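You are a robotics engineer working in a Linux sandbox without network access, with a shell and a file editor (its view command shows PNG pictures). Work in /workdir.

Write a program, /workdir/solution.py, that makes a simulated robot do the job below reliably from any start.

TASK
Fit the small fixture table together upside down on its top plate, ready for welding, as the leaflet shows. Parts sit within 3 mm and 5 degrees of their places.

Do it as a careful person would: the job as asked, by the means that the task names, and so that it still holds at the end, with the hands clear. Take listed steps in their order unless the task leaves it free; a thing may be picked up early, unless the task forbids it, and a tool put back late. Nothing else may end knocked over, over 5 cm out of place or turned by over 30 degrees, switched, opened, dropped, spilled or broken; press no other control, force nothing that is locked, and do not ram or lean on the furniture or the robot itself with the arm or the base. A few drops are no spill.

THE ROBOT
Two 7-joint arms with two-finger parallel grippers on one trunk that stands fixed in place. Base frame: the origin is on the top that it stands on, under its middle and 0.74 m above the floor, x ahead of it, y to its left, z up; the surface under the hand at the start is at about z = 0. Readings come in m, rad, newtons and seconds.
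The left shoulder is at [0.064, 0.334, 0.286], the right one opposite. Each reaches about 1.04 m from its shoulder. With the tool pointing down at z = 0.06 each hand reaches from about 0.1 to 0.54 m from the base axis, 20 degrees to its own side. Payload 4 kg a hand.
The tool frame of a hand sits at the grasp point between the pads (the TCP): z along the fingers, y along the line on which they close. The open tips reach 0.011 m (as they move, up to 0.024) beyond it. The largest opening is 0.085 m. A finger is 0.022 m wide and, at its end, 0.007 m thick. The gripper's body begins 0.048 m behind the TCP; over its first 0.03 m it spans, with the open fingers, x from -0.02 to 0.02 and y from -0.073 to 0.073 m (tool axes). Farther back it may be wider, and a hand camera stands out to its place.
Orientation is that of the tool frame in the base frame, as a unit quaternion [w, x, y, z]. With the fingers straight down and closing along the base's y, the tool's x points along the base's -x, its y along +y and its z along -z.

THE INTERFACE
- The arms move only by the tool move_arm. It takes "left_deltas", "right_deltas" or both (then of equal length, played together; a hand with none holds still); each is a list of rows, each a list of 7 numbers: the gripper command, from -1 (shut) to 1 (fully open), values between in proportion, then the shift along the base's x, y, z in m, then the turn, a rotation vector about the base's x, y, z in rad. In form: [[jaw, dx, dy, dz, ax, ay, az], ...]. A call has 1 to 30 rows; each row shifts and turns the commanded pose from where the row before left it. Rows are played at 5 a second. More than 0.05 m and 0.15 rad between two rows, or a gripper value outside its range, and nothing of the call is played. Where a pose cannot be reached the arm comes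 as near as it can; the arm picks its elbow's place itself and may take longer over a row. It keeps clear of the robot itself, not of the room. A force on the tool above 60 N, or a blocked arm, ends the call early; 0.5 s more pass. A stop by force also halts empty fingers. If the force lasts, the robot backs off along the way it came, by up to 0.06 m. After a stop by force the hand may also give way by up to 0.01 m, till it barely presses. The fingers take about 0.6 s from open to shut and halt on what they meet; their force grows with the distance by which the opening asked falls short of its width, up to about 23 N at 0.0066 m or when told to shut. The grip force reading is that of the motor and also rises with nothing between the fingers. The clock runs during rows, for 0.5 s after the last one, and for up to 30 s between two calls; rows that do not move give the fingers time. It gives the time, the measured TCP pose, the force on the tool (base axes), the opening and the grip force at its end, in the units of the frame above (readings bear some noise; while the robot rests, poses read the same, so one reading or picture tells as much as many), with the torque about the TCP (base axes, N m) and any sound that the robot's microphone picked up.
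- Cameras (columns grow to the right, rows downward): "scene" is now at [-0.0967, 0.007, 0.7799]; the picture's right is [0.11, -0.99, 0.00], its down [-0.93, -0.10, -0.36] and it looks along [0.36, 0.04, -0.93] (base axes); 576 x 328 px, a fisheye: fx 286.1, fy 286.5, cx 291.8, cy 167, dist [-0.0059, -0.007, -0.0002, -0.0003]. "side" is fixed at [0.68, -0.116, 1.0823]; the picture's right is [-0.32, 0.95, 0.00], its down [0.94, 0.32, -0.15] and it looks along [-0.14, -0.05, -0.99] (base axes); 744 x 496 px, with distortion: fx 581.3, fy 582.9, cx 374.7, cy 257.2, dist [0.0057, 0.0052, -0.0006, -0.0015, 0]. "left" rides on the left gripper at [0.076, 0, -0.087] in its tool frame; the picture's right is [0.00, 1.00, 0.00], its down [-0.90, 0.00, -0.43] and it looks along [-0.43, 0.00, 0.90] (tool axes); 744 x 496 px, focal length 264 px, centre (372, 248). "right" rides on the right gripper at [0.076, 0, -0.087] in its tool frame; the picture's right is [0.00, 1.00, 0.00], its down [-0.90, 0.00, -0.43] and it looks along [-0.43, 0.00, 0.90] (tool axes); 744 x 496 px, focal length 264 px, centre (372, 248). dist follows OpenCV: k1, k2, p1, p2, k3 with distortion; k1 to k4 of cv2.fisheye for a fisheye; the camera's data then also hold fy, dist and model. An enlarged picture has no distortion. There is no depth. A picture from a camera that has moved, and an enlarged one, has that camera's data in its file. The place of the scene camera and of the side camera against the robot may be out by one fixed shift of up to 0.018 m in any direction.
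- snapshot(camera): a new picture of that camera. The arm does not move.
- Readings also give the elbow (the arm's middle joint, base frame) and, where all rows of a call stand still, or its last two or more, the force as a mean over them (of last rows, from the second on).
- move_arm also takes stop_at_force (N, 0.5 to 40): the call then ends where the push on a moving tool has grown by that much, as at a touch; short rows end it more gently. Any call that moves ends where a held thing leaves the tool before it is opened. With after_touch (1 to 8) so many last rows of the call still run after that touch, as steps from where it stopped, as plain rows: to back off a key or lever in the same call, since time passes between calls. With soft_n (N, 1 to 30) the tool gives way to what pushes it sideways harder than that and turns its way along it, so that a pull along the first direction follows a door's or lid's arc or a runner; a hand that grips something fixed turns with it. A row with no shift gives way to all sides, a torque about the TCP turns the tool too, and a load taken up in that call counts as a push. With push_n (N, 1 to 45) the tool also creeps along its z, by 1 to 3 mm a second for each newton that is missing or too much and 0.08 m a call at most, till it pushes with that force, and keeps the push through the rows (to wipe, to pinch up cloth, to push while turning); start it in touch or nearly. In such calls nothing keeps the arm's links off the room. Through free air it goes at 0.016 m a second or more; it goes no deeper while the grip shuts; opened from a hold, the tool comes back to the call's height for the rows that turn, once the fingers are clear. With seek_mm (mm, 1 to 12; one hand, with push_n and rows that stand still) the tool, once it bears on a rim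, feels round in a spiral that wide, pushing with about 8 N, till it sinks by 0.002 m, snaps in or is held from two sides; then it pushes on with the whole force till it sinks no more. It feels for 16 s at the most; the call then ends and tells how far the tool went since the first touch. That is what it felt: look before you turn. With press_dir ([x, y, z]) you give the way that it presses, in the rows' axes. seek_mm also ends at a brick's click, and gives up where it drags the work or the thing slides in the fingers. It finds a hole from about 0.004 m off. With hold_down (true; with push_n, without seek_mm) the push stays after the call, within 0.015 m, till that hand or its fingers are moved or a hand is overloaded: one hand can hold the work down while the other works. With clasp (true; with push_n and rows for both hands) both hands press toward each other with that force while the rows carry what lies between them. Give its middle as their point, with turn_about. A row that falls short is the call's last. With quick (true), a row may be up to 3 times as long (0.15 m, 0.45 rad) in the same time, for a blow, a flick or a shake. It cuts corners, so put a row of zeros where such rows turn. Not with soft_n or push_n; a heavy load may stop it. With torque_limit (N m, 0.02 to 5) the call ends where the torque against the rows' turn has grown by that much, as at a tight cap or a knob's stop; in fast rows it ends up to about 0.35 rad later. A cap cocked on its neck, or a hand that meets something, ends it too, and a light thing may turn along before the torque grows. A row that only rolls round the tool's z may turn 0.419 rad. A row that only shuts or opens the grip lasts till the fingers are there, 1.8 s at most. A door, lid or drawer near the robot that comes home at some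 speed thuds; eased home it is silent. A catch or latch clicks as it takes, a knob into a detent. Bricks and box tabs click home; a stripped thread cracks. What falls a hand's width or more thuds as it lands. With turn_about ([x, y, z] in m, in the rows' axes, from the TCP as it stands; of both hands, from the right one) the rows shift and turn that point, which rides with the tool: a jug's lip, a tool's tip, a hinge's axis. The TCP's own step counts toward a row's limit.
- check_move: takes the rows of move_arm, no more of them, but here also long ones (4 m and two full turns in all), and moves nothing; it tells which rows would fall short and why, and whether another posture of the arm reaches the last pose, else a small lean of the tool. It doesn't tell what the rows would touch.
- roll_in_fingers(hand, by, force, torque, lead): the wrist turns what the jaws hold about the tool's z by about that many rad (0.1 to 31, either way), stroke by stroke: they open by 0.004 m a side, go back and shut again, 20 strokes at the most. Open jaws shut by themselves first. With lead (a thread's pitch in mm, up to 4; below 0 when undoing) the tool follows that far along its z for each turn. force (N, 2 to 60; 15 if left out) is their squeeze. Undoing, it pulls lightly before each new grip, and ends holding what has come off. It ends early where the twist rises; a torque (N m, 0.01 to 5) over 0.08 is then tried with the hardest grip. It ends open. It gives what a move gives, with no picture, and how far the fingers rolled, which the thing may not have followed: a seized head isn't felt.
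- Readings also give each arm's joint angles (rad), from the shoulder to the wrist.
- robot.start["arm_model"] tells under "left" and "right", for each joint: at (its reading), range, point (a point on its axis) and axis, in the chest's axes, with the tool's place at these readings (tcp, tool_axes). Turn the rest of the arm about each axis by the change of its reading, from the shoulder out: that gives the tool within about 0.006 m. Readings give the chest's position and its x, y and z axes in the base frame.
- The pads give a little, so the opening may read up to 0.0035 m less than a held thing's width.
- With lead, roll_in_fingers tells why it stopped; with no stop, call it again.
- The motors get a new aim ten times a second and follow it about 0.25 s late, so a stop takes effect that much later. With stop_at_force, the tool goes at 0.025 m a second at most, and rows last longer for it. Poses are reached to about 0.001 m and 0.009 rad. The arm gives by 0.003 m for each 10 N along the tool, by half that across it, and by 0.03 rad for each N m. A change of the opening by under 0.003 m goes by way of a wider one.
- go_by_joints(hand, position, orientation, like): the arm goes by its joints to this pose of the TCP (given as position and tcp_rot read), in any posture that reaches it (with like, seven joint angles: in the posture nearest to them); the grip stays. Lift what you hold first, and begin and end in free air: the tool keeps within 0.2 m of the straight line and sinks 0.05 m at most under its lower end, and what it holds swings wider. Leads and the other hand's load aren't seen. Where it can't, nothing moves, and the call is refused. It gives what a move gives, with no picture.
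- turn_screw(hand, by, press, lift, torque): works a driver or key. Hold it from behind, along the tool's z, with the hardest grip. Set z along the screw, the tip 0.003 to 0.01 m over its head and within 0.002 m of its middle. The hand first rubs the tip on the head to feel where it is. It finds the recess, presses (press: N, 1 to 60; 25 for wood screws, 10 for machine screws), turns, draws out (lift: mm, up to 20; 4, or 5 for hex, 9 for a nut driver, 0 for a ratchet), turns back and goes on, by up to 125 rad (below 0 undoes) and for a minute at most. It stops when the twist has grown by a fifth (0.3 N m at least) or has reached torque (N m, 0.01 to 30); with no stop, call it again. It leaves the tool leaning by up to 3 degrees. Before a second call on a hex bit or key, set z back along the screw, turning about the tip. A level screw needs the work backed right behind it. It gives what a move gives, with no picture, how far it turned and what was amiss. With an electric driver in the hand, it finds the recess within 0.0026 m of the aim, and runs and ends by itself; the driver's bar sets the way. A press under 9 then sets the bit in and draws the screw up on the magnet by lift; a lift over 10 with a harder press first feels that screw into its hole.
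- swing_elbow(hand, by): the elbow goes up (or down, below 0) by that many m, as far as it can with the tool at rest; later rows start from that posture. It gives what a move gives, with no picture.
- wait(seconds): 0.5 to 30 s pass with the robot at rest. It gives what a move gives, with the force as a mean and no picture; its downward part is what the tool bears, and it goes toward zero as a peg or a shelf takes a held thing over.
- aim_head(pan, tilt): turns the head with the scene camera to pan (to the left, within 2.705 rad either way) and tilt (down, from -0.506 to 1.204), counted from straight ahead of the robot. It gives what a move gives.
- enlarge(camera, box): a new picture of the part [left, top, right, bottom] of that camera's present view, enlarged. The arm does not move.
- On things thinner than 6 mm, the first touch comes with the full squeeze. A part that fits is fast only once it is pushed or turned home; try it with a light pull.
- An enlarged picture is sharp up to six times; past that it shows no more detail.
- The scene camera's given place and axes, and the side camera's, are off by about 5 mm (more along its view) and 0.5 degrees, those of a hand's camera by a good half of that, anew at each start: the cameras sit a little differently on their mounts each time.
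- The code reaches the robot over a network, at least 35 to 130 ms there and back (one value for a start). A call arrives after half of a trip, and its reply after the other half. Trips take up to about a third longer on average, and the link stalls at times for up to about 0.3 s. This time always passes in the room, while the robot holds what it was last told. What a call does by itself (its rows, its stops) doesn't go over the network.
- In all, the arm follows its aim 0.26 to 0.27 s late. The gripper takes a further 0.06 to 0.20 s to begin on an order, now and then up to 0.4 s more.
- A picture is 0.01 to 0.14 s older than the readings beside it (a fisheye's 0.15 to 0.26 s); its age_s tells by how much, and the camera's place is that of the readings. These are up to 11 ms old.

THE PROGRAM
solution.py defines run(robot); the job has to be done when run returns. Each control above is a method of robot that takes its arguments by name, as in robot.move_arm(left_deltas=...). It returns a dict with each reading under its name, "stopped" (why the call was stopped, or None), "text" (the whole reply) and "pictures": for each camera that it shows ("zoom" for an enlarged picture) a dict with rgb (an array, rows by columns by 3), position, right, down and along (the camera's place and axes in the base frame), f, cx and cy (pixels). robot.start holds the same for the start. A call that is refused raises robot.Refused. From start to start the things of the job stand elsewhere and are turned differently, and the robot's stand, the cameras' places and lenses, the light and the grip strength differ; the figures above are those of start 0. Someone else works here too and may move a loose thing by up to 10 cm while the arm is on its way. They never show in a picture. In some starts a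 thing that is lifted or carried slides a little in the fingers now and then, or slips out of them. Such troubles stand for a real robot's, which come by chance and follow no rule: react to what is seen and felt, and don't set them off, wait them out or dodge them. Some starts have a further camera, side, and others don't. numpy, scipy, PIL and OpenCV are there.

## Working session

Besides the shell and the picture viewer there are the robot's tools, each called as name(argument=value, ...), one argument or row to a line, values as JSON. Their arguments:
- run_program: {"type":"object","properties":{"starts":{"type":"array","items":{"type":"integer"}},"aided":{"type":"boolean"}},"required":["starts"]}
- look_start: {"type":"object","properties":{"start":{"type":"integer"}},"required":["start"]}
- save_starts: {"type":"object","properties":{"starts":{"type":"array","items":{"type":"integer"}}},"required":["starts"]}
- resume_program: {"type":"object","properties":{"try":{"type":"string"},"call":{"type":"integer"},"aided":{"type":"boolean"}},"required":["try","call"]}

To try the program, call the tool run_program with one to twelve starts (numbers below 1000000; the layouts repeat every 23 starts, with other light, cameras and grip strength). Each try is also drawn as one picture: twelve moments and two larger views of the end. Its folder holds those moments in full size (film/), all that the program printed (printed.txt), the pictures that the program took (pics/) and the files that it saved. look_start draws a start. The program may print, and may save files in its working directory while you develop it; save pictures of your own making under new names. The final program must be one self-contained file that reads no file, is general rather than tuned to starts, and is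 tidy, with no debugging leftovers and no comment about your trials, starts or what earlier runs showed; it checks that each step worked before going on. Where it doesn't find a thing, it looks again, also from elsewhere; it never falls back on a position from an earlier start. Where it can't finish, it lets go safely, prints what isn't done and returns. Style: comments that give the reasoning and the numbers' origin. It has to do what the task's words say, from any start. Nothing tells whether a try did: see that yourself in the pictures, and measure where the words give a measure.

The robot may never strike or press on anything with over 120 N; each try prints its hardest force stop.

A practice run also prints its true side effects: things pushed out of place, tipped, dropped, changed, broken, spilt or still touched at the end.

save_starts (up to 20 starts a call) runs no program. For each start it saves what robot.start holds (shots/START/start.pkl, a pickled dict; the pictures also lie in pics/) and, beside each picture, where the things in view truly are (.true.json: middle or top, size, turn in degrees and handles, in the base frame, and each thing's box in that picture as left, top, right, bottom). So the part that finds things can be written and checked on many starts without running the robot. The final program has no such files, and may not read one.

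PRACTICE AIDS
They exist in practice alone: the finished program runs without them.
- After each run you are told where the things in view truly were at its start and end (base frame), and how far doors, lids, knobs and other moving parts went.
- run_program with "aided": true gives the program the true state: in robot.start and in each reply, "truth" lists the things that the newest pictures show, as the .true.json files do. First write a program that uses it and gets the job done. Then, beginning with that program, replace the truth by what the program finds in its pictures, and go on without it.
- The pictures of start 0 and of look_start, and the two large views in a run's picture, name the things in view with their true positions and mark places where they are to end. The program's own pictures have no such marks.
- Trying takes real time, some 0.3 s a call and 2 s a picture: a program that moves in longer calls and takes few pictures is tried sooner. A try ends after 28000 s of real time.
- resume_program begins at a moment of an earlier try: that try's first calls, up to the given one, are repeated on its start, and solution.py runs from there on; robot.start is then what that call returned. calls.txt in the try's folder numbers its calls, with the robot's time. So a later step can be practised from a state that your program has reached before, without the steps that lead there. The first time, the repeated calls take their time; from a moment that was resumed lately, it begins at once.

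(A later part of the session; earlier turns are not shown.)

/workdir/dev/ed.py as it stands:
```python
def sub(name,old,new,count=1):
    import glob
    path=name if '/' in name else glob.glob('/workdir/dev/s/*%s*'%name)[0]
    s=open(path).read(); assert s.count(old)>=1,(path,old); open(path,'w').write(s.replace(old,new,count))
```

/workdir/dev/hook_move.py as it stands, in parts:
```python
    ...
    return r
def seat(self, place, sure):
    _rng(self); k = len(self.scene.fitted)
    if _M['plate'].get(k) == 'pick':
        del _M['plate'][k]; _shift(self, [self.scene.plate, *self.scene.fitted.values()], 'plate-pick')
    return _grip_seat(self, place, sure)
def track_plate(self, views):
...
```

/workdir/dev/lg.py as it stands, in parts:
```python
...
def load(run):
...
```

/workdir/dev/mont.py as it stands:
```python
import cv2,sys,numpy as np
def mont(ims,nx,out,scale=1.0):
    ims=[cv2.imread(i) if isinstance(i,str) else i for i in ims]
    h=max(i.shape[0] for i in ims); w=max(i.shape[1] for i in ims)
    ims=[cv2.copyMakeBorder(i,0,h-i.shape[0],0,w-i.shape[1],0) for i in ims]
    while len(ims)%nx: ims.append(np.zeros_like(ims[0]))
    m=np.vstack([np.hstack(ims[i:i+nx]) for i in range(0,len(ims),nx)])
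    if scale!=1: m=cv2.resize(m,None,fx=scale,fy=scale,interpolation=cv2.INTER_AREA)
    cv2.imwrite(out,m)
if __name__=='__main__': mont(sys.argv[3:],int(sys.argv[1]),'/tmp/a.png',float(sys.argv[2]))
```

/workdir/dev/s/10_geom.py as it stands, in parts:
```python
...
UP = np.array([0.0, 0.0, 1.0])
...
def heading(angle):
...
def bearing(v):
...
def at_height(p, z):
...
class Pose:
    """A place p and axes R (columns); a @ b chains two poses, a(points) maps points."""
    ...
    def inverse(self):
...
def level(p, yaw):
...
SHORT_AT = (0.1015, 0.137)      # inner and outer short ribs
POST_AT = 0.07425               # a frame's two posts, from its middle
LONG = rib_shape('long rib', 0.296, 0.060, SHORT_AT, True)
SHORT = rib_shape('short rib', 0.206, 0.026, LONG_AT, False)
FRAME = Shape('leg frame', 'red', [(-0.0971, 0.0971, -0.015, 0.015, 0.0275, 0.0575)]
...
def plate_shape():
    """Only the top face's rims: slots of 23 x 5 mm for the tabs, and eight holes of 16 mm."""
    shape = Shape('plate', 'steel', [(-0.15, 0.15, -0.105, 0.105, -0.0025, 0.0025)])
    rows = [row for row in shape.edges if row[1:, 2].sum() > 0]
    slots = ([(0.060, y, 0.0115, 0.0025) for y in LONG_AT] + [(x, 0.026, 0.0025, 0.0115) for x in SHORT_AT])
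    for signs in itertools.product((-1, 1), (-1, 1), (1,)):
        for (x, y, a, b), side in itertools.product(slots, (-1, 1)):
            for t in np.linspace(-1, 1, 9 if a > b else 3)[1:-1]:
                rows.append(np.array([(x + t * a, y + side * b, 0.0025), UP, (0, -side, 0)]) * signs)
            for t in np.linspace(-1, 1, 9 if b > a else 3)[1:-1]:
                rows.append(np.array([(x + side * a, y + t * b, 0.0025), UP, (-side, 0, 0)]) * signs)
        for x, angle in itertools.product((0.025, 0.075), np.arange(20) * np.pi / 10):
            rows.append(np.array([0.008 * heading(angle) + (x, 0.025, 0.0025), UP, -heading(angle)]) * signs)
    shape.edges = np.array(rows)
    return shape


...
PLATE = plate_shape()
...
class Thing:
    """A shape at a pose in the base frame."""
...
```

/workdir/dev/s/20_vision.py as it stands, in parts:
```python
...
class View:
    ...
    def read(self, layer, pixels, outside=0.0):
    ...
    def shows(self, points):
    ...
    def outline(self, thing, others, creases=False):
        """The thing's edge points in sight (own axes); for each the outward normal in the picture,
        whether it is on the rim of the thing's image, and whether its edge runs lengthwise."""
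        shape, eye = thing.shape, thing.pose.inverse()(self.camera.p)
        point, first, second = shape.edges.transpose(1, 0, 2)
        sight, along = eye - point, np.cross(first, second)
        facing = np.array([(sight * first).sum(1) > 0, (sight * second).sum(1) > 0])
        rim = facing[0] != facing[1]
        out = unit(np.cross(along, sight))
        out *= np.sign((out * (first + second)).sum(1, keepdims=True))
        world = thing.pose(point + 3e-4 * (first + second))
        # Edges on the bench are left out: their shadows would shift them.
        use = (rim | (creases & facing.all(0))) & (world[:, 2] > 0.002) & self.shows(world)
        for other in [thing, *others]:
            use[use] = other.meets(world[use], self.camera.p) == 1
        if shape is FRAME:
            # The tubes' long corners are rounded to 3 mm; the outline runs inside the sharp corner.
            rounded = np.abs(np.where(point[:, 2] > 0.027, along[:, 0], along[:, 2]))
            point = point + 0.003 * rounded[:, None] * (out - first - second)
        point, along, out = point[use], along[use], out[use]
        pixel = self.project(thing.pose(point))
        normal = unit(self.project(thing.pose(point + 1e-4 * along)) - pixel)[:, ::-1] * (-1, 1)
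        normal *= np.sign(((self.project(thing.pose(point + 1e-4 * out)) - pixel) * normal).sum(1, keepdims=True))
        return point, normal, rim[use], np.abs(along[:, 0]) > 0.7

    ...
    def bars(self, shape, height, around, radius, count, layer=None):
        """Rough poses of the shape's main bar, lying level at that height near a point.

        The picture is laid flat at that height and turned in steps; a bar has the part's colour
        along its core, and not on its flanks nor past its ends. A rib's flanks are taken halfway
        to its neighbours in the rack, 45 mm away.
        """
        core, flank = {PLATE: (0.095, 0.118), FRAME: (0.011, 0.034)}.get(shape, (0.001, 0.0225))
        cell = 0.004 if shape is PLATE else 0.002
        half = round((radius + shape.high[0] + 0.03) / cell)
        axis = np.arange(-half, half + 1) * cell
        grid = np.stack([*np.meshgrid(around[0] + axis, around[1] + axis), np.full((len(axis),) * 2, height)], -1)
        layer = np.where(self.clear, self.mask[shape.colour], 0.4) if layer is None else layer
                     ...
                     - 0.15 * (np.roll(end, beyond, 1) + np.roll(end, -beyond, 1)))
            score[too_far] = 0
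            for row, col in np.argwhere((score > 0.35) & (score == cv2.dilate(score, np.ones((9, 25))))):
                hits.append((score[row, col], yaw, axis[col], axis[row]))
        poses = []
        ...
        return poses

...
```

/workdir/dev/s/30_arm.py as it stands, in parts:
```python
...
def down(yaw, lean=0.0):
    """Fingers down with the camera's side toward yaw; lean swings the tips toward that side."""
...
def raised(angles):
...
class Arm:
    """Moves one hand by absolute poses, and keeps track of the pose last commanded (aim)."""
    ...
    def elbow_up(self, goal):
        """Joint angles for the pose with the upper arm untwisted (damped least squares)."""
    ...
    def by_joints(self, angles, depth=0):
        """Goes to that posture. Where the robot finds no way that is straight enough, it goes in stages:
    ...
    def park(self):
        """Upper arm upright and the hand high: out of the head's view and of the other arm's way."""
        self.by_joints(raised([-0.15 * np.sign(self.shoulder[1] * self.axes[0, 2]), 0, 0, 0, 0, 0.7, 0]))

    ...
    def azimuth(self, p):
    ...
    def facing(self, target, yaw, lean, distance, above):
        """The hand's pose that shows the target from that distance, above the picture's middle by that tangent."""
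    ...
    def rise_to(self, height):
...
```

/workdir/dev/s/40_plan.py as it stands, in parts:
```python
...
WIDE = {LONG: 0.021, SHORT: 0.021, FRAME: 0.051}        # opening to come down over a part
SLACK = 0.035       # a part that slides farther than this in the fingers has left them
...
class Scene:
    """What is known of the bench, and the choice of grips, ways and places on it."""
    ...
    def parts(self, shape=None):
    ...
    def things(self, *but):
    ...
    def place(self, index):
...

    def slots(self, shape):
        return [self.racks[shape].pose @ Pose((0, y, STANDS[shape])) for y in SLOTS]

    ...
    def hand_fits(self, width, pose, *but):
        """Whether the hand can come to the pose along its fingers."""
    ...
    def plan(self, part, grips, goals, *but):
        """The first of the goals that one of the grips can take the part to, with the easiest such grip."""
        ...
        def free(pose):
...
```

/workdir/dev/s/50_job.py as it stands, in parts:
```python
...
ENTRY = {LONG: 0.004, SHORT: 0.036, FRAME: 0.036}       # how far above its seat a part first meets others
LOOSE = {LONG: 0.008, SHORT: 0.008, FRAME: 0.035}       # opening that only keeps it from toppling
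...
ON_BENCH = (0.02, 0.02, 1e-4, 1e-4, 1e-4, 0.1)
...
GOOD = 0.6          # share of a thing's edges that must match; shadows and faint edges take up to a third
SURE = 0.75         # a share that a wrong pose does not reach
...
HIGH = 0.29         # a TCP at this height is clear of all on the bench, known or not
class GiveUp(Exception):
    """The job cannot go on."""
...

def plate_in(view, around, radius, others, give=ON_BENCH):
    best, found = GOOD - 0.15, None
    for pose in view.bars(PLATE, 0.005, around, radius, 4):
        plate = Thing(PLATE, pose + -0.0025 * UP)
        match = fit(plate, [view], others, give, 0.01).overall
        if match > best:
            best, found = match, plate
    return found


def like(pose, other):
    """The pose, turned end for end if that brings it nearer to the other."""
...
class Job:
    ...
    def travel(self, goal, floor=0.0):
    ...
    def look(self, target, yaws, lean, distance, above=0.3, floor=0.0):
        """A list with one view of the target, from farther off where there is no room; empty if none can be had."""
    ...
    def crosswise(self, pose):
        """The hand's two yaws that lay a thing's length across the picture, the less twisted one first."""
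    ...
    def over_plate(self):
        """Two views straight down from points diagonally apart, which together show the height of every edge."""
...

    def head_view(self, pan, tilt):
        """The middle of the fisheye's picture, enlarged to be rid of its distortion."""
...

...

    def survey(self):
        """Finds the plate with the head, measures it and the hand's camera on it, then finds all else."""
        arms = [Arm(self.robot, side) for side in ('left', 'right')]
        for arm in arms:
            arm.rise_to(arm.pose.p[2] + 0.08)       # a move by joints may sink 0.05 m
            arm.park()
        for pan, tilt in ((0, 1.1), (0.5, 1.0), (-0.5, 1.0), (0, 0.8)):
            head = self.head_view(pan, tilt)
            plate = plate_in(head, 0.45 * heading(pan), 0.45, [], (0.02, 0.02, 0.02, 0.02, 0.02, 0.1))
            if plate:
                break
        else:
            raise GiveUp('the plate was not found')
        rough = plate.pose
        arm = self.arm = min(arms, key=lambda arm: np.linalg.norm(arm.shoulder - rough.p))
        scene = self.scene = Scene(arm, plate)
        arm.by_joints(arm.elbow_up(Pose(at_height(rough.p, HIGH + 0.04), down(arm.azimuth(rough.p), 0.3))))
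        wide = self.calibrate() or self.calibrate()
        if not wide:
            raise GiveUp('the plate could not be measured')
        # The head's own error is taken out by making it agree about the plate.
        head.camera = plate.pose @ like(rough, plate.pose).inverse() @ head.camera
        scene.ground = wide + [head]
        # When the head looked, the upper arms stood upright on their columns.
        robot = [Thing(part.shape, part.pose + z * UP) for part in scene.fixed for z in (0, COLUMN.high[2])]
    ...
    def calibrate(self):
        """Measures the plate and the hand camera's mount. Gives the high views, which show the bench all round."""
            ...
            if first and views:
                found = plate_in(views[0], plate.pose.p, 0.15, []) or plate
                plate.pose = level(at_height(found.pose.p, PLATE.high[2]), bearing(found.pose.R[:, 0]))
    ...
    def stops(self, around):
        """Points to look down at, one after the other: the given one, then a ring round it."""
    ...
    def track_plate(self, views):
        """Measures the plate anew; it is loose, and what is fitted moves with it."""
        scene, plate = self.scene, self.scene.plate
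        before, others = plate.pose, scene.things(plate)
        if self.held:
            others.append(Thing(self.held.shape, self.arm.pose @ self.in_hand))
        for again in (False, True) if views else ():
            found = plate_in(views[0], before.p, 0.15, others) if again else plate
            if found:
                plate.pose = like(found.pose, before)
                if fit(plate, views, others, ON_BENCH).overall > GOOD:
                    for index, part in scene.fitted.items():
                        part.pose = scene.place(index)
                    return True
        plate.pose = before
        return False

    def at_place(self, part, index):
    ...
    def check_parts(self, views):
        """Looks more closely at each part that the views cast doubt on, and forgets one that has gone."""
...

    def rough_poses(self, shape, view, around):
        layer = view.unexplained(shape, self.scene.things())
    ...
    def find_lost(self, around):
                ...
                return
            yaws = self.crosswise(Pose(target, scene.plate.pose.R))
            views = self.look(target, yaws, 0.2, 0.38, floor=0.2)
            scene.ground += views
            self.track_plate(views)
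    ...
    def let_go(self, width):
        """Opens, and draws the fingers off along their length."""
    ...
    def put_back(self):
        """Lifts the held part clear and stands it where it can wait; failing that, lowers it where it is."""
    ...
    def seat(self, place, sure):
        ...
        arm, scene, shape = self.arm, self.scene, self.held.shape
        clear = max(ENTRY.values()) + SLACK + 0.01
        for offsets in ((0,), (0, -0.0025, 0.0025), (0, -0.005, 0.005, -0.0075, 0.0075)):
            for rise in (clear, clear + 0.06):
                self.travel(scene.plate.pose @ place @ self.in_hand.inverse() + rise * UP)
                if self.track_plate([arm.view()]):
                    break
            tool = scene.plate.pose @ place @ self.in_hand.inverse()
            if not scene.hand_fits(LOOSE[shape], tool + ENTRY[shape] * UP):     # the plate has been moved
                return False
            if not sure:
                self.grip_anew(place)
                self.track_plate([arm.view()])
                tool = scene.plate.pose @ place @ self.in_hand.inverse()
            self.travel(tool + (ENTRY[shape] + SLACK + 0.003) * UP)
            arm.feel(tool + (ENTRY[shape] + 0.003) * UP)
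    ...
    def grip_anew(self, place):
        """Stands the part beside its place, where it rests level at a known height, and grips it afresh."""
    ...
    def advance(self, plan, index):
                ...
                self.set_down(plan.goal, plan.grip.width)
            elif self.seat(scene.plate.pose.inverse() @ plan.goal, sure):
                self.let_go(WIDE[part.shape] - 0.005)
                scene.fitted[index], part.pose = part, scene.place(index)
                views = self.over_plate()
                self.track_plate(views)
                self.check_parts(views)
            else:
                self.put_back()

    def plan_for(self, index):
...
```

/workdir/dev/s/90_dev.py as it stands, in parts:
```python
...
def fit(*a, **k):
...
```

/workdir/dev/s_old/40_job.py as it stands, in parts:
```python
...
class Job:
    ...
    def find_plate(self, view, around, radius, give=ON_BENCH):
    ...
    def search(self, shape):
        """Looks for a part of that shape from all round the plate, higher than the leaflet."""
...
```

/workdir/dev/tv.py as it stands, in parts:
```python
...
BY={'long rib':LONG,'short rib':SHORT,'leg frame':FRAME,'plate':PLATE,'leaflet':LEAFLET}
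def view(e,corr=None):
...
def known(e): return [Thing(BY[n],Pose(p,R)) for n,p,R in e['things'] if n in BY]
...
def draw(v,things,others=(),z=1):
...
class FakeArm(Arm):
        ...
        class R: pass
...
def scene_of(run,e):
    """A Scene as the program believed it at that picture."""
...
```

```bash
cd /workdir && cat dev/lg.py; cat > /tmp/h.py <<'P'
exec(open('/workdir/dev/tv.py').read())
L=load('033_start14'); v=view(L[0]); G=(0.02, 0.02, 0.02, 0.02, 0.02, 0.1); T=[]
for pose in v.bars(PLATE,0.005,0.45*heading(0),0.45,4):
    p=Thing(PLATE,pose+-0.0025*UP); m=fit(p,[v],[],G,0.01); print(pose.p,np.degrees(bearing(pose.R[:,0])),'->',p.pose.p,np.array(m)); T.append(p)
a=draw(v,T,(),1); b=cv2.cvtColor(np.uint8(255*v.mask['steel']),cv2.COLOR_GRAY2BGR)
cv2.imwrite('/tmp/o.png',np.hstack([a,b])); print(a.shape)
P
python /tmp/h.py
```

```text
import pickle,cv2,numpy as np,sys,glob
sys.path.insert(0,'/workdir/dev')
from mont import mont
def load(run):
    L=pickle.load(open('/workdir/runs/%s/log.pkl'%run,'rb'))
    return L
def pic(e):
    p=dict(e['pic'])
    if 'rgb' not in p: p['rgb']=cv2.imdecode(p['jpg'],1)[...,::-1].copy()
    return p
def bgr(e,label=True):
    im=pic(e)['rgb'][...,::-1].copy()
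    if label: cv2.putText(im,e['tag'],(5,20),0,0.6,(0,255,0),2)
    return im
[0.44 0.12 0.01] 0.0 -> [0.44 0.12 0.  ] [0. 0. 0.]
[0.77 0.17 0.01] 87.0 -> [0.76 0.17 0.  ] [0.21 0.2  0.23]
[0.77 0.16 0.01] 106.5 -> [0.77 0.16 0.  ] [0. 0. 0.]
[0.78 0.18 0.01] 67.5 -> [0.78 0.18 0.  ] [0. 0. 0.]
(576, 576, 3)
```

View /tmp/o.png

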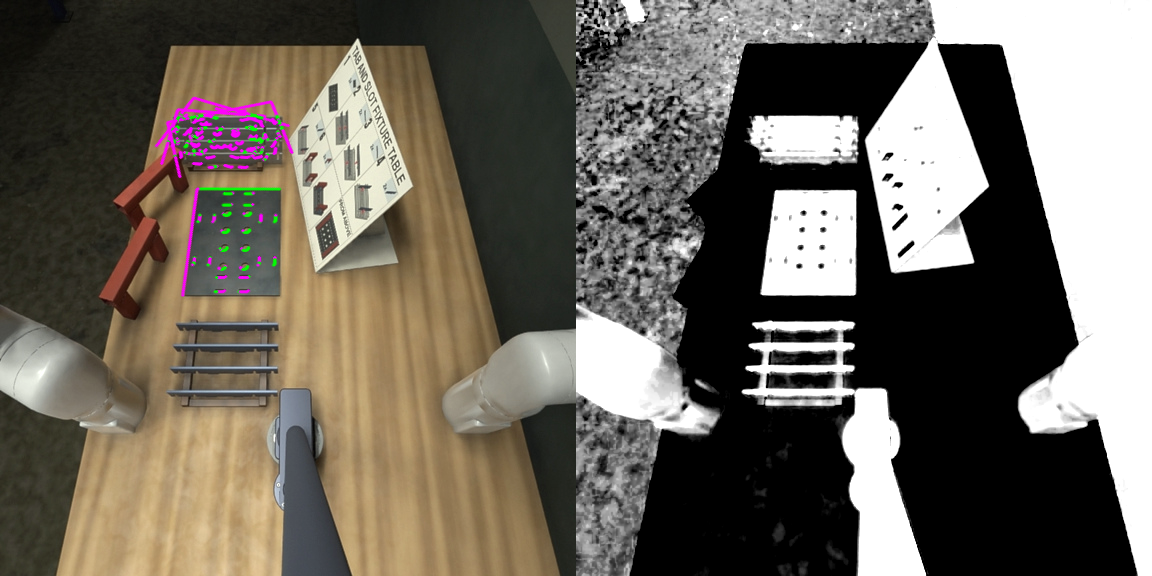

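```bash
cd /workdir && for r in 0 3 7 9 11; do echo $r; grep -B1 "track_plate False" runs/033_start$r/trace.txt | grep picture | awk '{printf "%s:%s ",$3,$5}'; echo; done; cat > /tmp/h.py <<'P'
exec(open('/workdir/dev/tv.py').read())
import re
ims=[]
for run,n in (('033_start11',147),('033_start11',151),('033_start3',397),('033_start7',614),('033_start0',296),('033_start9',145)):
    e=next(e for e in load(run) if e['n']==n); v=view(e); T=known(e)
    im=draw(v,T[:1],T,1); cv2.putText(im,'%s #%d'%(run,n),(5,20),0,0.6,(0,255,255),2); ims.append(im)
cv2.imwrite('/tmp/o.png',np.vstack([np.hstack(ims[i:i+2]) for i in range(0,len(ims),2)]))
P
python /tmp/h.py
```

```text
0
#146:23 #296:42 #300:43 
3
#397:63 #401:64 #422:65 #426:66 #435:67 #493:68 #497:69 #506:70 #598:72 
7
#614:92 #618:93 #639:94 #643:95 #652:96 #712:98 
9
#145:24 
11
#147:22 #151:23 #172:24 #176:25 #185:26 #234:27 #238:28 #247:29 #648:88 
```

View /tmp/o.png

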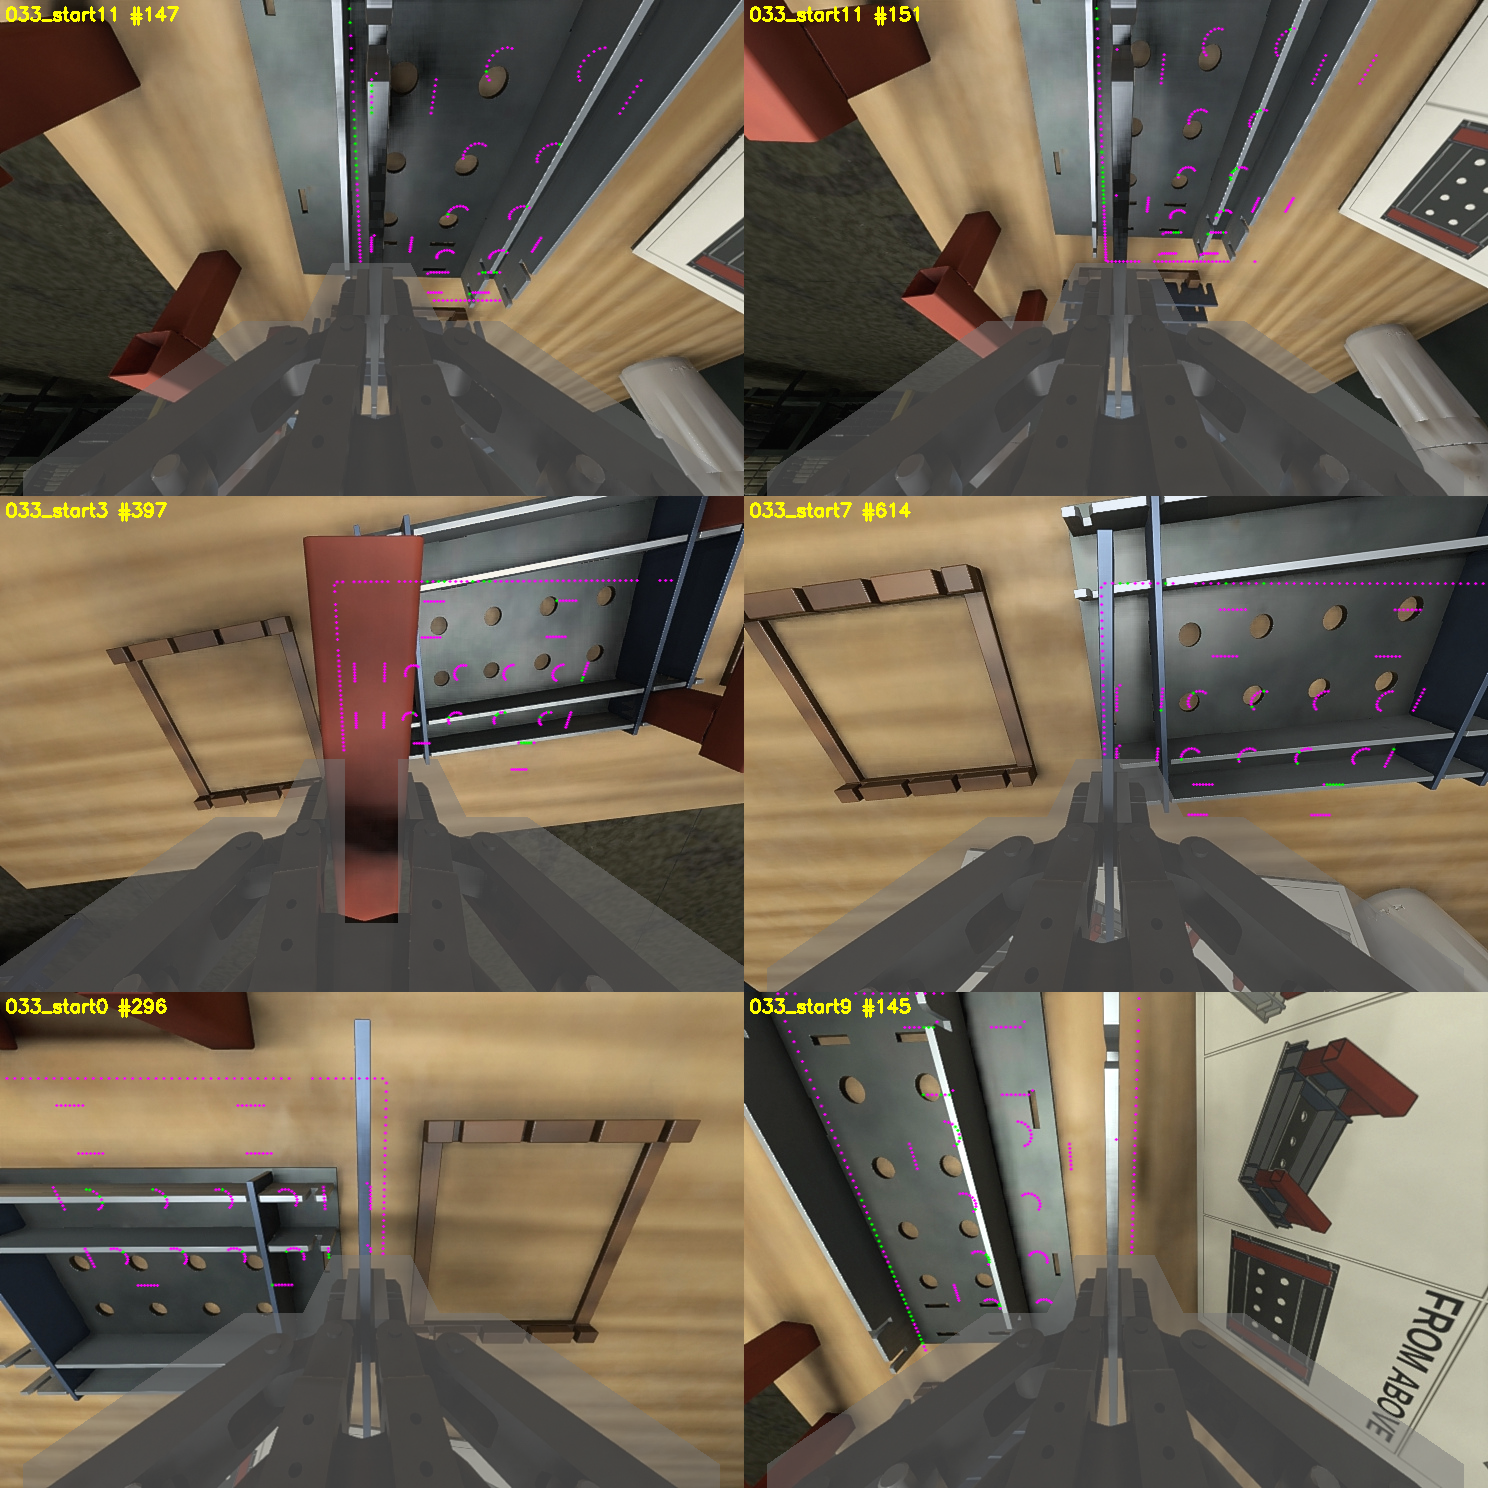

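```bash
cd /workdir && python - <<'P'
import glob,re,numpy as np
rows=[]
for f in sorted(glob.glob('runs/0[23]*/trace.txt')):
    if '/033' in f: continue
    L=open(f).read().split('\n')
    for i,l in enumerate(L):
        m=re.search(r'#(\d+)( +)< track_plate (\w+) ([\d.]+)',l)
        if m: rows.append((f.split('/')[1],int(m[1]),len(m[2]),m[3],float(m[4])))
print(len(rows)); v=np.array([r[4] for r in rows if r[3]=='True']); print(np.percentile(v,[0,0.5,1,5,25,50,90]))
print([r for r in rows if r[3]=='False'][:60])
P
grep -n "Dropped" runs/033_start7/trace.txt runs/033_start11/trace.txt | grep advance | cut -c1-220; cat dev/tr.sh
```

```text
2078
[0.6     0.67305 0.71    0.81    0.88    0.92    0.98   ]
[('026_start16', 218, 4, 'False', 0.56), ('026_start16', 989, 6, 'False', 0.21), ('026_start16', 1027, 6, 'False', 0.11), ('026_start16', 1050, 6, 'False', 0.46), ('026_start16', 1093, 6, 'False', 0.54), ('027_start27', 469, 4, 'False', 0.0), ('027_start27', 473, 4, 'False', 0.0), ('027_start27', 477, 4, 'False', 0.0), ('028_start41', 443, 4, 'False', 0.8), ('028_start41', 443, 4, 'False', 0.8), ('029_start31', 340, 5, 'False', 0.9), ('030_start16', 5, 4, 'False', 0.15), ('030_start16', 127, 4, 'False', 0.29), ('030_start16', 147, 4, 'False', 0.59), ('030_start16', 151, 4, 'False', 0.28), ('030_start16', 155, 4, 'False', 0.58)]
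runs/033_start7/trace.txt:185: 260.1 c45 #178    ! advance Dropped() [([0.147, -0.109, 0.002], 130.0, 90), ([0.479, 0.158, 0.021], -135.0, 0), ([0.374, 0.263, 0.021], -135.0, 0), ([0.454, 0.183, 0.021], -135.0, 0)]
runs/033_start7/trace.txt:298: 481.8 c223 #261    ! advance Dropped() [([0.199, -0.06, 0.02], 136.0, 90), ([0.479, 0.158, 0.021], -135.0, 0), ([0.374, 0.263, 0.021], -135.0, 0), ([0.454, 0.183, 0.021], -135.0, 0)]
runs/033_start7/trace.txt:329: 537.8 c242 #293    ! advance Dropped() [([0.252, 0.051, 0.016], 168.0, 87), ([0.479, 0.158, 0.021], -135.0, 0), ([0.374, 0.263, 0.021], -135.0, 0), ([0.454, 0.183, 0.021], -135.0, 0)]
runs/033_start7/trace.txt:380: 628.8 c264 #348    ! advance Dropped() [([0.361, 0.276, 0.011], -135.0, 77), ([0.479, 0.158, 0.021], -135.0, 0), ([0.379, 0.258, 0.02], -135.0, 26), ([0.454, 0.183, 0.021], -135.0, 0)]
runs/033_start11/trace.txt:418: 558.2 c105 #405    ! advance Dropped() [([0.553, 0.324, 0.058], 180.0, 0), ([0.239, 0.303, 0.058], 13.0, 0)]
runs/033_start11/trace.txt:534: 744.0 c156 #526    ! advance Dropped() [([0.496, 0.138, 0.007], 167.0, 90), ([0.45, 0.041, 0.021], 0.0, 0), ([0.45, 0.19, 0.021], 0.0, 0), ([0.451, 0.077, 0.021], 0.0, 0)]
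runs/033_start11/trace.txt:565: 792.0 c176 #555    ! advance Dropped() [([0.512, 0.193, 0.023], -180.0, 32), ([0.45, 0.041, 0.021], 0.0, 0), ([0.45, 0.198, 0.02], 0.0, 26), ([0.451, 0.077, 0.021], 0.0, 0)]
#!/bin/bash
# tr.sh RUN from to
awk -v a=$2 -v b=$3 '{ n=substr($3,2)+0 } n>=a && n<=b' /workdir/runs/$1/trace.txt | grep -v "picture\|> both\|> check_parts\|elbow\|> over_pl\|> let_go\|> advance\|> inspect" | sed 's/  */ /g' | cut -d' ' -f4- | cut -c1-${4:-170}
```

```bash
cd /workdir && python - <<'P'
exec(open('/workdir/dev/ed.py').read())
sub('geom',"""        for x, angle in itertools.product((0.025, 0.075), np.arange(20) * np.pi / 10):
            rows.append(np.array([0.008 * heading(angle) + (x, 0.025, 0.0025), UP, -heading(angle)]) * signs)
""","""    for (x, y), angle in itertools.product(HOLES, np.arange(20) * np.pi / 10):
        rows.append([0.008 * heading(angle) + (x, y, 0.0025), UP, -heading(angle)])
""")
sub('geom',"""POST_AT = 0.07425               # a frame's two posts, from its middle
""","""POST_AT = 0.07425               # a frame's two posts, from its middle
HOLES = list(itertools.product((-0.075, -0.025, 0.025, 0.075), (-0.025, 0.025)))    # in the plate, from its middle
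""")
sub('vision',"""        # Edges on the bench are left out: their shadows would shift them.
        use = (rim | (creases & facing.all(0))) & (world[:, 2] > 0.002) & self.shows(world)
""","""        # Edges on the bench are left out: their shadows would shift them. The plate's model has none.
        use = (rim | (creases & facing.all(0))) & ((world[:, 2] > 0.002) | (shape is PLATE)) & self.shows(world)
""")
sub('vision',"""        to its neighbours in the rack, 45 mm away.
""","""        to its neighbours in the rack, 45 mm away. The plate is also told by the wood in its holes,
        which shows whatever stands on it.
""")
sub('vision',"cell = 0.004 if shape is PLATE else 0.002","cell = 0.005 if shape is PLATE else 0.002")
sub('vision',"""            score[too_far] = 0
""","""            if shape is PLATE:
                holes = [np.roll(turned, (round(y / cell), round(x / cell)), (0, 1)) for x, y in HOLES]
                score += cv2.blur(turned, (round(0.2 / cell) + 1, round(0.1 / cell) + 1)) - np.mean(holes, axis=0)
            score[too_far] = 0
""")
P
cat > /tmp/h.py <<'P'
exec(open('/workdir/dev/tv.py').read())
import os
G=(0.02, 0.02, 0.02, 0.02, 0.02, 0.1); out=[]
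seen=set()
for f in sorted(glob.glob('/workdir/runs/0[123]*/log.pkl'),reverse=True):
    run=f.split('/')[3]; n=int(run.split('start')[1])
    if (n,run[:2]) in seen: continue
    seen.add((n,run[:2]))
    try: e=load(run)[0]
    except Exception: continue
    if e['cam']!='scene': continue
    v=view(e); true={0:(0.414,-0.223),7:(0.414,0.223)}.get(n%23,(0.45,0.135)); r=[]
    for pose in v.bars(PLATE,0.005,0.45*heading(0),0.45,4):
        p=Thing(PLATE,pose+-0.0025*UP); m=fit(p,[v],[],G,0.01); r.append((np.linalg.norm(p.pose.p[:2]-true)<0.04,m.overall))
    out.append((run,r[0][0],max([m for t,m in r if t],default=0),max([m for t,m in r if not t],default=0)))
print(len(out),'first true',sum(o[1] for o in out)); print('true',np.sort([o[2] for o in out])[:12]); print('false',np.sort([o[3] for o in out])[::-1][:12]); print([o for o in out if not o[1] or o[2]<0.6])
P
OMP_NUM_THREADS=1 timeout 560 python /tmp/h.py
```

```text
68 first true 68
true [0.93 0.93 0.93 0.94 0.94 0.94 0.94 0.94 0.94 0.95 0.95 0.95]
false [0.54 0.54 0.54 0.53 0.53 0.53 0.53 0.53 0.53 0.53 0.53 0.52]
[]
```

```bash
cd /workdir && python - <<'P'
exec(open('/workdir/dev/ed.py').read())
sub('job','''def plate_in(view, around, radius, others, give=ON_BENCH):
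    best, found = GOOD - 0.15, None
    for pose in view.bars(PLATE, 0.005, around, radius, 4):
        plate = Thing(PLATE, pose + -0.0025 * UP)
        match = fit(plate, [view], others, give, 0.01).overall
        if match > best:
            best, found = match, plate
    return found
''','''def plate_poses(view, around, radius):
    """Rough poses of the plate near a point, the likeliest first."""
    return view.bars(PLATE, PLATE.high[2], around, radius, 4)


def plate_in(view, around, radius):
    """The bare plate as one camera sees it, whose own place may be off by 20 mm; None if it is not there."""
    plates = [Thing(PLATE, pose) for pose in plate_poses(view, around, radius)]
    matches = [fit(plate, [view], [], [0.02] * 5 + [0.1], 0.01).overall for plate in plates]
    return plates[np.argmax(matches)] if max(matches, default=0) > GOOD else None
''')
sub('job','''    def survey(self):
        """Finds the plate with the head, measures it and the hand's camera on it, then finds all else."""
        arms = [Arm(self.robot, side) for side in ('left', 'right')]
        for arm in arms:
            arm.rise_to(arm.pose.p[2] + 0.08)       # a move by joints may sink 0.05 m
            arm.park()
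        for pan, tilt in ((0, 1.1), (0.5, 1.0), (-0.5, 1.0), (0, 0.8)):
            head = self.head_view(pan, tilt)
            plate = plate_in(head, 0.45 * heading(pan), 0.45, [], (0.02, 0.02, 0.02, 0.02, 0.02, 0.1))
            if plate:
                break
        else:
            raise GiveUp('the plate was not found')
        rough = plate.pose
        arm = self.arm = min(arms, key=lambda arm: np.linalg.norm(arm.shoulder - rough.p))
        scene = self.scene = Scene(arm, plate)
        arm.by_joints(arm.elbow_up(Pose(at_height(rough.p, HIGH + 0.04), down(arm.azimuth(rough.p), 0.3))))
        wide = self.calibrate() or self.calibrate()
        if not wide:
            raise GiveUp('the plate could not be measured')
        # The head's own error is taken out by making it agree about the plate.
        head.camera = plate.pose @ like(rough, plate.pose).inverse() @ head.camera
        scene.ground = wide + [head]
        # When the head looked''','''    def find_plate(self):
        """Finds the plate with the head, then measures it with the nearer hand. Gives the head's view and
        the hand's high ones."""
        arms = [Arm(self.robot, side) for side in ('left', 'right')]
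        for arm in arms:
            arm.park()
        for pan, tilt in ((0, 1.1), (0.5, 1.0), (-0.5, 1.0), (0, 0.8)):
            head = self.head_view(pan, tilt)
            plate = plate_in(head, 0.45 * heading(pan), 0.45)
            if not plate:
                continue
            rough = plate.pose
            arm = self.arm = min(arms, key=lambda arm: np.linalg.norm(arm.shoulder - rough.p))
            self.scene = Scene(arm, plate)
            arm.by_joints(arm.elbow_up(Pose(at_height(rough.p, HIGH + 0.04), down(arm.azimuth(rough.p), 0.3))))
            wide = self.calibrate()
            # The head's own error is taken out by making it agree about the plate. It is under 50 mm,
            # so a greater difference means that the plate has been moved meanwhile.
            if wide and np.linalg.norm(plate.pose.p - rough.p) < 0.05:
                head.camera = plate.pose @ like(rough, plate.pose).inverse() @ head.camera
                return head, wide
            arm.park()
        raise GiveUp('the plate was not found')

    def survey(self):
        """Finds the plate, the leaflet (which is to be kept clear of) and the ten parts."""
        head, wide = self.find_plate()
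        arm, scene, plate = self.arm, self.scene, self.scene.plate
        scene.ground = wide + [head]
        # When the head looked''')
sub('arm','''        self.by_joints(raised([-0.15''','''        self.rise_to(self.pose.p[2] + 0.08)         # a move by joints may sink 0.05 m
        self.by_joints(raised([-0.15''')
sub('job',"found = plate_in(views[0], plate.pose.p, 0.15, []) or plate","found = plate_in(views[0], plate.pose.p, 0.15) or plate")
sub('job','''        """Measures the plate anew; it is loose, and what is fitted moves with it."""
        scene, plate = self.scene, self.scene.plate
        before, others = plate.pose, scene.things(plate)
        if self.held:
            others.append(Thing(self.held.shape, self.arm.pose @ self.in_hand))
        for again in (False, True) if views else ():
            found = plate_in(views[0], before.p, 0.15, others) if again else plate
            if found:
                plate.pose = like(found.pose, before)
                if fit(plate, views, others, ON_BENCH).overall > GOOD:
                    for index, part in scene.fitted.items():
                        part.pose = scene.place(index)
                    return True
        plate.pose = before
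        return False
''','''        """Measures the plate anew, for it is loose: where it was or, failing that, up to 0.15 m from there."""
        scene, plate = self.scene, self.scene.plate
        before, others = plate.pose, scene.things(plate)
        if self.held:
            others.append(Thing(self.held.shape, self.arm.pose @ self.in_hand))

        def tried(pose, reach):
            scene.move_plate(like(pose, before))
            return fit(plate, views, others, ON_BENCH, reach).overall, plate.pose

        results = [tried(before, 0.004)] if views else [(0, before)]
        if results[0][0] < SURE:
            results += [tried(pose, 0.01) for view in views for pose in plate_poses(view, before.p, 0.15)]
        match, pose = max(results, key=lambda result: result[0])
        scene.move_plate(pose if match > GOOD else before)
        return match > GOOD
''')
sub('plan','''    def slots(self, shape):''','''    def move_plate(self, pose):
        """What is fitted moves with it."""
        self.plate.pose = pose
        for index, part in self.fitted.items():
            part.pose = self.place(index)

    def slots(self, shape):''')
P
cat > /tmp/h.py <<'P'
exec(open('/workdir/dev/tv.py').read())
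import re
# every picture in which the plate was tracked, with the belief shifted
rng=np.random.default_rng(int(sys.argv[1])); res=[]
for run in sys.argv[2:]:
    L=load(run)
    for e in L:
        if not e['tag'].endswith('seat') and 'over_plate' not in e['tag']: continue
        if rng.random()<0.5: continue
        sc=scene_of(run,e); job=Job(None); job.scene=sc; job.arm=sc.arm; v=view(e)
        if e.get('held'): job.held=Thing(BY[e['held'][0]],Pose()); job.in_hand=Pose(*e['held'][1:])
        true=sc.plate.pose; far=rng.uniform(0.005,0.1)
        sc.move_plate(level(true.p+far*heading(rng.uniform(0,7)),bearing(true.R[:,0])+rng.uniform(-.3,.3)))
        c0=time.process_time(); ok=job.track_plate([v]); err=np.linalg.norm(sc.plate.pose.p-true.p)
        res.append((bool(e.get('held')),ok,err<0.004,time.process_time()-c0))
        if not ok or err>0.004: print(run,e['n'],e['tag'],len(sc.fitted),'far %.3f'%far,ok,'err %.3f'%err)
r=np.array(res)
for h in (0,1): x=r[r[:,0]==h]; print('held',h,len(x),'found',x[:,1].sum(),'right',(x[:,1]*x[:,2]).sum(),'cpu',x[:,3].mean())
P
sed -n 38,60p dev/tv.py; (OMP_NUM_THREADS=1 timeout 560 python /tmp/h.py 0 028_start40 028_start44 028_start46 > /tmp/a.txt 2>&1 &  OMP_NUM_THREADS=1 timeout 560 python /tmp/h.py 1 028_start45 028_start41 028_start38 > /tmp/b.txt 2>&1; wait); cat /tmp/a.txt /tmp/b.txt
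```

```text
    for t in T:
        if t.shape in (LONG,SHORT,FRAME):
            i=next((i for i,(p,R) in e['fitted'].items() if np.allclose(p,t.pose.p)),None)
            if i is None: sc.loose.append(t)
            else: sc.fitted[i]=t
    return sc
def job_of(run,e):
    j=Job(None); j.scene=scene_of(run,e); j.arm=j.scene.arm; return j
def vs(th,truth):
    c=[t for t in truth if SH.get(t['name']) is th.shape]; t=min(c,key=lambda t:np.linalg.norm(t['centre']-th.pose.p)); y=np.radians(t['yaw'])
    return np.r_[turn(-y*UP)@(th.pose.p-t['centre'])*1e3,np.degrees(wrap(2*(bearing(th.pose.R[:,0])-y))/2),np.degrees(np.arccos(min(1,th.pose.R[2,2])))-t['tilt']]
028_start44 323 assemble/advance/seat 9 far 0.035 True err 0.050
028_start46 334 assemble/advance/seat 8 far 0.016 False err 0.016
028_start46 362 assemble/advance/seat 9 far 0.098 False err 0.098
held 0 45 found 45.0 right 45.0 cpu 0.42405455844444445
held 1 20 found 18.0 right 17.0 cpu 0.3789488403499999
028_start45 324 assemble/advance/seat 9 far 0.045 False err 0.045
028_start41 308 assemble/advance/seat 8 far 0.062 False err 0.062
028_start41 344 assemble/advance/seat 9 far 0.080 False err 0.080
028_start41 355 advance/over_plate/look 10 far 0.019 False err 0.019
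028_start38 324 assemble/advance/seat 8 far 0.059 True err 0.050
held 0 28 found 27.0 right 27.0 cpu 0.43060633421428574
held 1 19 found 16.0 right 15.0 cpu 0.37214047010526324
```

```bash
cd /workdir && python - <<'P'
exec(open('/workdir/dev/ed.py').read())
sub('job','''    """Rough poses of the plate near a point, the likeliest first."""
    return view.bars(PLATE, PLATE.high[2], around, radius, 4)
''','''    """Rough poses of the plate near a point. Where a frame or a finger hides the bench, it may or may not be;
    and as its holes repeat every 50 mm, a plate that is half hidden may be that far from the likeliest pose."""
    layer = np.where(view.clear, np.maximum(view.mask['steel'], 0.5 * view.mask['red']), 0.5)
    poses = view.bars(PLATE, PLATE.high[2], around, radius, 3, layer)
    return poses + [pose @ Pose((shift, 0, 0)) for pose in poses[:1] for shift in (-0.05, 0.05)]
''')
P
(OMP_NUM_THREADS=1 timeout 560 python /tmp/h.py 0 028_start40 028_start44 028_start46 028_start43 028_start42 > /tmp/a.txt 2>&1 &  OMP_NUM_THREADS=1 timeout 560 python /tmp/h.py 1 028_start45 028_start41 028_start38 028_start37 028_start39 > /tmp/b.txt 2>&1; wait); cat /tmp/a.txt /tmp/b.txt
```

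```text
028_start40 304 advance/over_plate/look 9 far 0.052 True err 0.050
held 0 75 found 75.0 right 74.0 cpu 0.5136526129200001
held 1 34 found 34.0 right 34.0 cpu 0.4385537032352941
held 0 48 found 48.0 right 48.0 cpu 0.5122947016666665
held 1 36 found 36.0 right 36.0 cpu 0.43185392500000036
```

```bash
cd /workdir && python - <<'P'
exec(open('/workdir/dev/ed.py').read())
sub('job','''    return poses + [pose @ Pose((shift, 0, 0)) for pose in poses[:1] for shift in (-0.05, 0.05)]
''','''    poses += [pose @ Pose((shift, 0, 0)) for pose in poses[:1] for shift in (-0.05, 0.05)]
    return [pose for pose in poses if view.shows([pose.p]).all()]
''')
sub('job','''        results = [tried(before, 0.004)] if views else [(0, before)]
        if results[0][0] < SURE:
            results += [tried(pose, 0.01) for view in views for pose in plate_poses(view, before.p, 0.15)]
        match, pose = max(results, key=lambda result: result[0])
        scene.move_plate(pose if match > GOOD else before)
        return match > GOOD
''','''        best, found = tried(before, 0.004) if views else (0, before)
        for view in views if best < SURE else ():
            match, pose = max((tried(pose, 0.01) for pose in plate_poses(view, before.p, 0.15)),
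                              key=lambda result: result[0], default=(0, before))
            if match > best + 0.1:      # only a clearly better match is taken for a move
                best, found = match, pose
        scene.move_plate(found if best > GOOD else before)
        return best > GOOD
''')
sub('job','''    def seat(self, place, sure):''','''    def hover(self, place):
        """Takes the held part over its place and measures the plate from there; tells whether the way down is free.

        If the plate is not made out, or has been moved, it is measured again from another height.
        """
        scene, shape = self.scene, self.held.shape
        for rise in (0.01, 0.07, 0.19, 0.04):
            before = scene.plate.pose
            self.travel(before @ place @ self.in_hand.inverse() + (max(ENTRY.values()) + SLACK + rise) * UP)
            if self.track_plate([self.arm.view()]) and np.linalg.norm(scene.plate.pose.p - before.p) < 0.005:
                tool = scene.plate.pose @ place @ self.in_hand.inverse()
                return scene.hand_fits(LOOSE[shape], tool + ENTRY[shape] * UP)
        return False

    def seat(self, place, sure):''')
sub('job','''        clear = max(ENTRY.values()) + SLACK + 0.01
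        for offsets in ((0,), (0, -0.0025, 0.0025), (0, -0.005, 0.005, -0.0075, 0.0075)):
            for rise in (clear, clear + 0.06):
                self.travel(scene.plate.pose @ place @ self.in_hand.inverse() + rise * UP)
                if self.track_plate([arm.view()]):
                    break
            tool = scene.plate.pose @ place @ self.in_hand.inverse()
            if not scene.hand_fits(LOOSE[shape], tool + ENTRY[shape] * UP):     # the plate has been moved
                return False
            if not sure:
                self.grip_anew(place)
                self.track_plate([arm.view()])
                tool = scene.plate.pose @ place @ self.in_hand.inverse()
''','''        for offsets in ((0,), (0, -0.0025, 0.0025), (0, -0.005, 0.005, -0.0075, 0.0075)):
            if not sure and self.hover(place):
                self.grip_anew(place)
            if not self.hover(place):
                return False
            tool = scene.plate.pose @ place @ self.in_hand.inverse()
''')
sub('job','''            elif self.seat(scene.plate.pose.inverse() @ plan.goal, sure):
                self.let_go(WIDE[part.shape] - 0.005)
                scene.fitted[index], part.pose = part, scene.place(index)
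                views = self.over_plate()
                self.track_plate(views)
                self.check_parts(views)
            else:
                self.put_back()
''','''                return
            if self.seat(scene.plate.pose.inverse() @ plan.goal, sure):
                self.let_go(WIDE[part.shape] - 0.005)
                scene.fitted[index], part.pose = part, scene.place(index)
            else:
                self.put_back()
            self.check_work()
''')
sub('job','''    def rough_poses(self''','''    def check_work(self):
        """Sees that the plate and all parts are where they are believed to be, if need be from farther round."""
        views = self.over_plate()
        for target in self.stops(self.scene.plate.pose.p):
            if self.track_plate(views):
                break
            views = self.look_down(target)
        self.check_parts(views)

    def rough_poses(self''')
sub('job','''            yaws = self.crosswise(Pose(target, scene.plate.pose.R))
            views = self.look(target, yaws, 0.2, 0.38, floor=0.2)
''','''            views = self.look_down(target)
''')
sub('job','''    def head_view(self''','''    def look_down(self, target):
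        """A view of the bench for some 0.3 m round the target, from above the frames."""
        return self.look(target, self.crosswise(Pose(target, self.scene.plate.pose.R)), 0.2, 0.38, floor=0.2)

    def head_view(self''')
P
cat > /tmp/h2.py <<'P'
exec(open('/workdir/dev/tv.py').read())
res=[]
for run in sys.argv[1:]:
    for e in load(run):
        if not (e['tag'].endswith('find_lost/look') or e['tag'].endswith('seat')): continue
        sc=scene_of(run,e); job=Job(None); job.scene=sc; job.arm=sc.arm; v=view(e)
        if e.get('held'): job.held=Thing(BY[e['held'][0]],Pose()); job.in_hand=Pose(*e['held'][1:])
        true=sc.plate.pose; ok=job.track_plate([v]); err=np.linalg.norm(sc.plate.pose.p-true.p); res.append((ok,err<0.003))
        if not ok or err>0.003: print(run,e['n'],e['tag'],len(sc.fitted),ok,'err %.4f'%err)
print(len(res),np.sum(res,0))
P
ls -d runs/029* runs/032* | xargs -n1 basename | tr '\n' ' '
(OMP_NUM_THREADS=1 timeout 560 python /tmp/h2.py $(ls -d runs/029* | xargs -n1 basename) > /tmp/a.txt 2>&1 &  OMP_NUM_THREADS=1 timeout 560 python /tmp/h2.py $(ls -d runs/028* runs/032* | xargs -n1 basename) > /tmp/b.txt 2>&1; wait); cat /tmp/a.txt /tmp/b.txt
```

```text
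029_start16 029_start18 029_start26 029_start27 029_start29 029_start31 029_start34 029_start9 032_start18 032_start34 032_start44 032_start9 147 [147 147]
191 [191 191]
```

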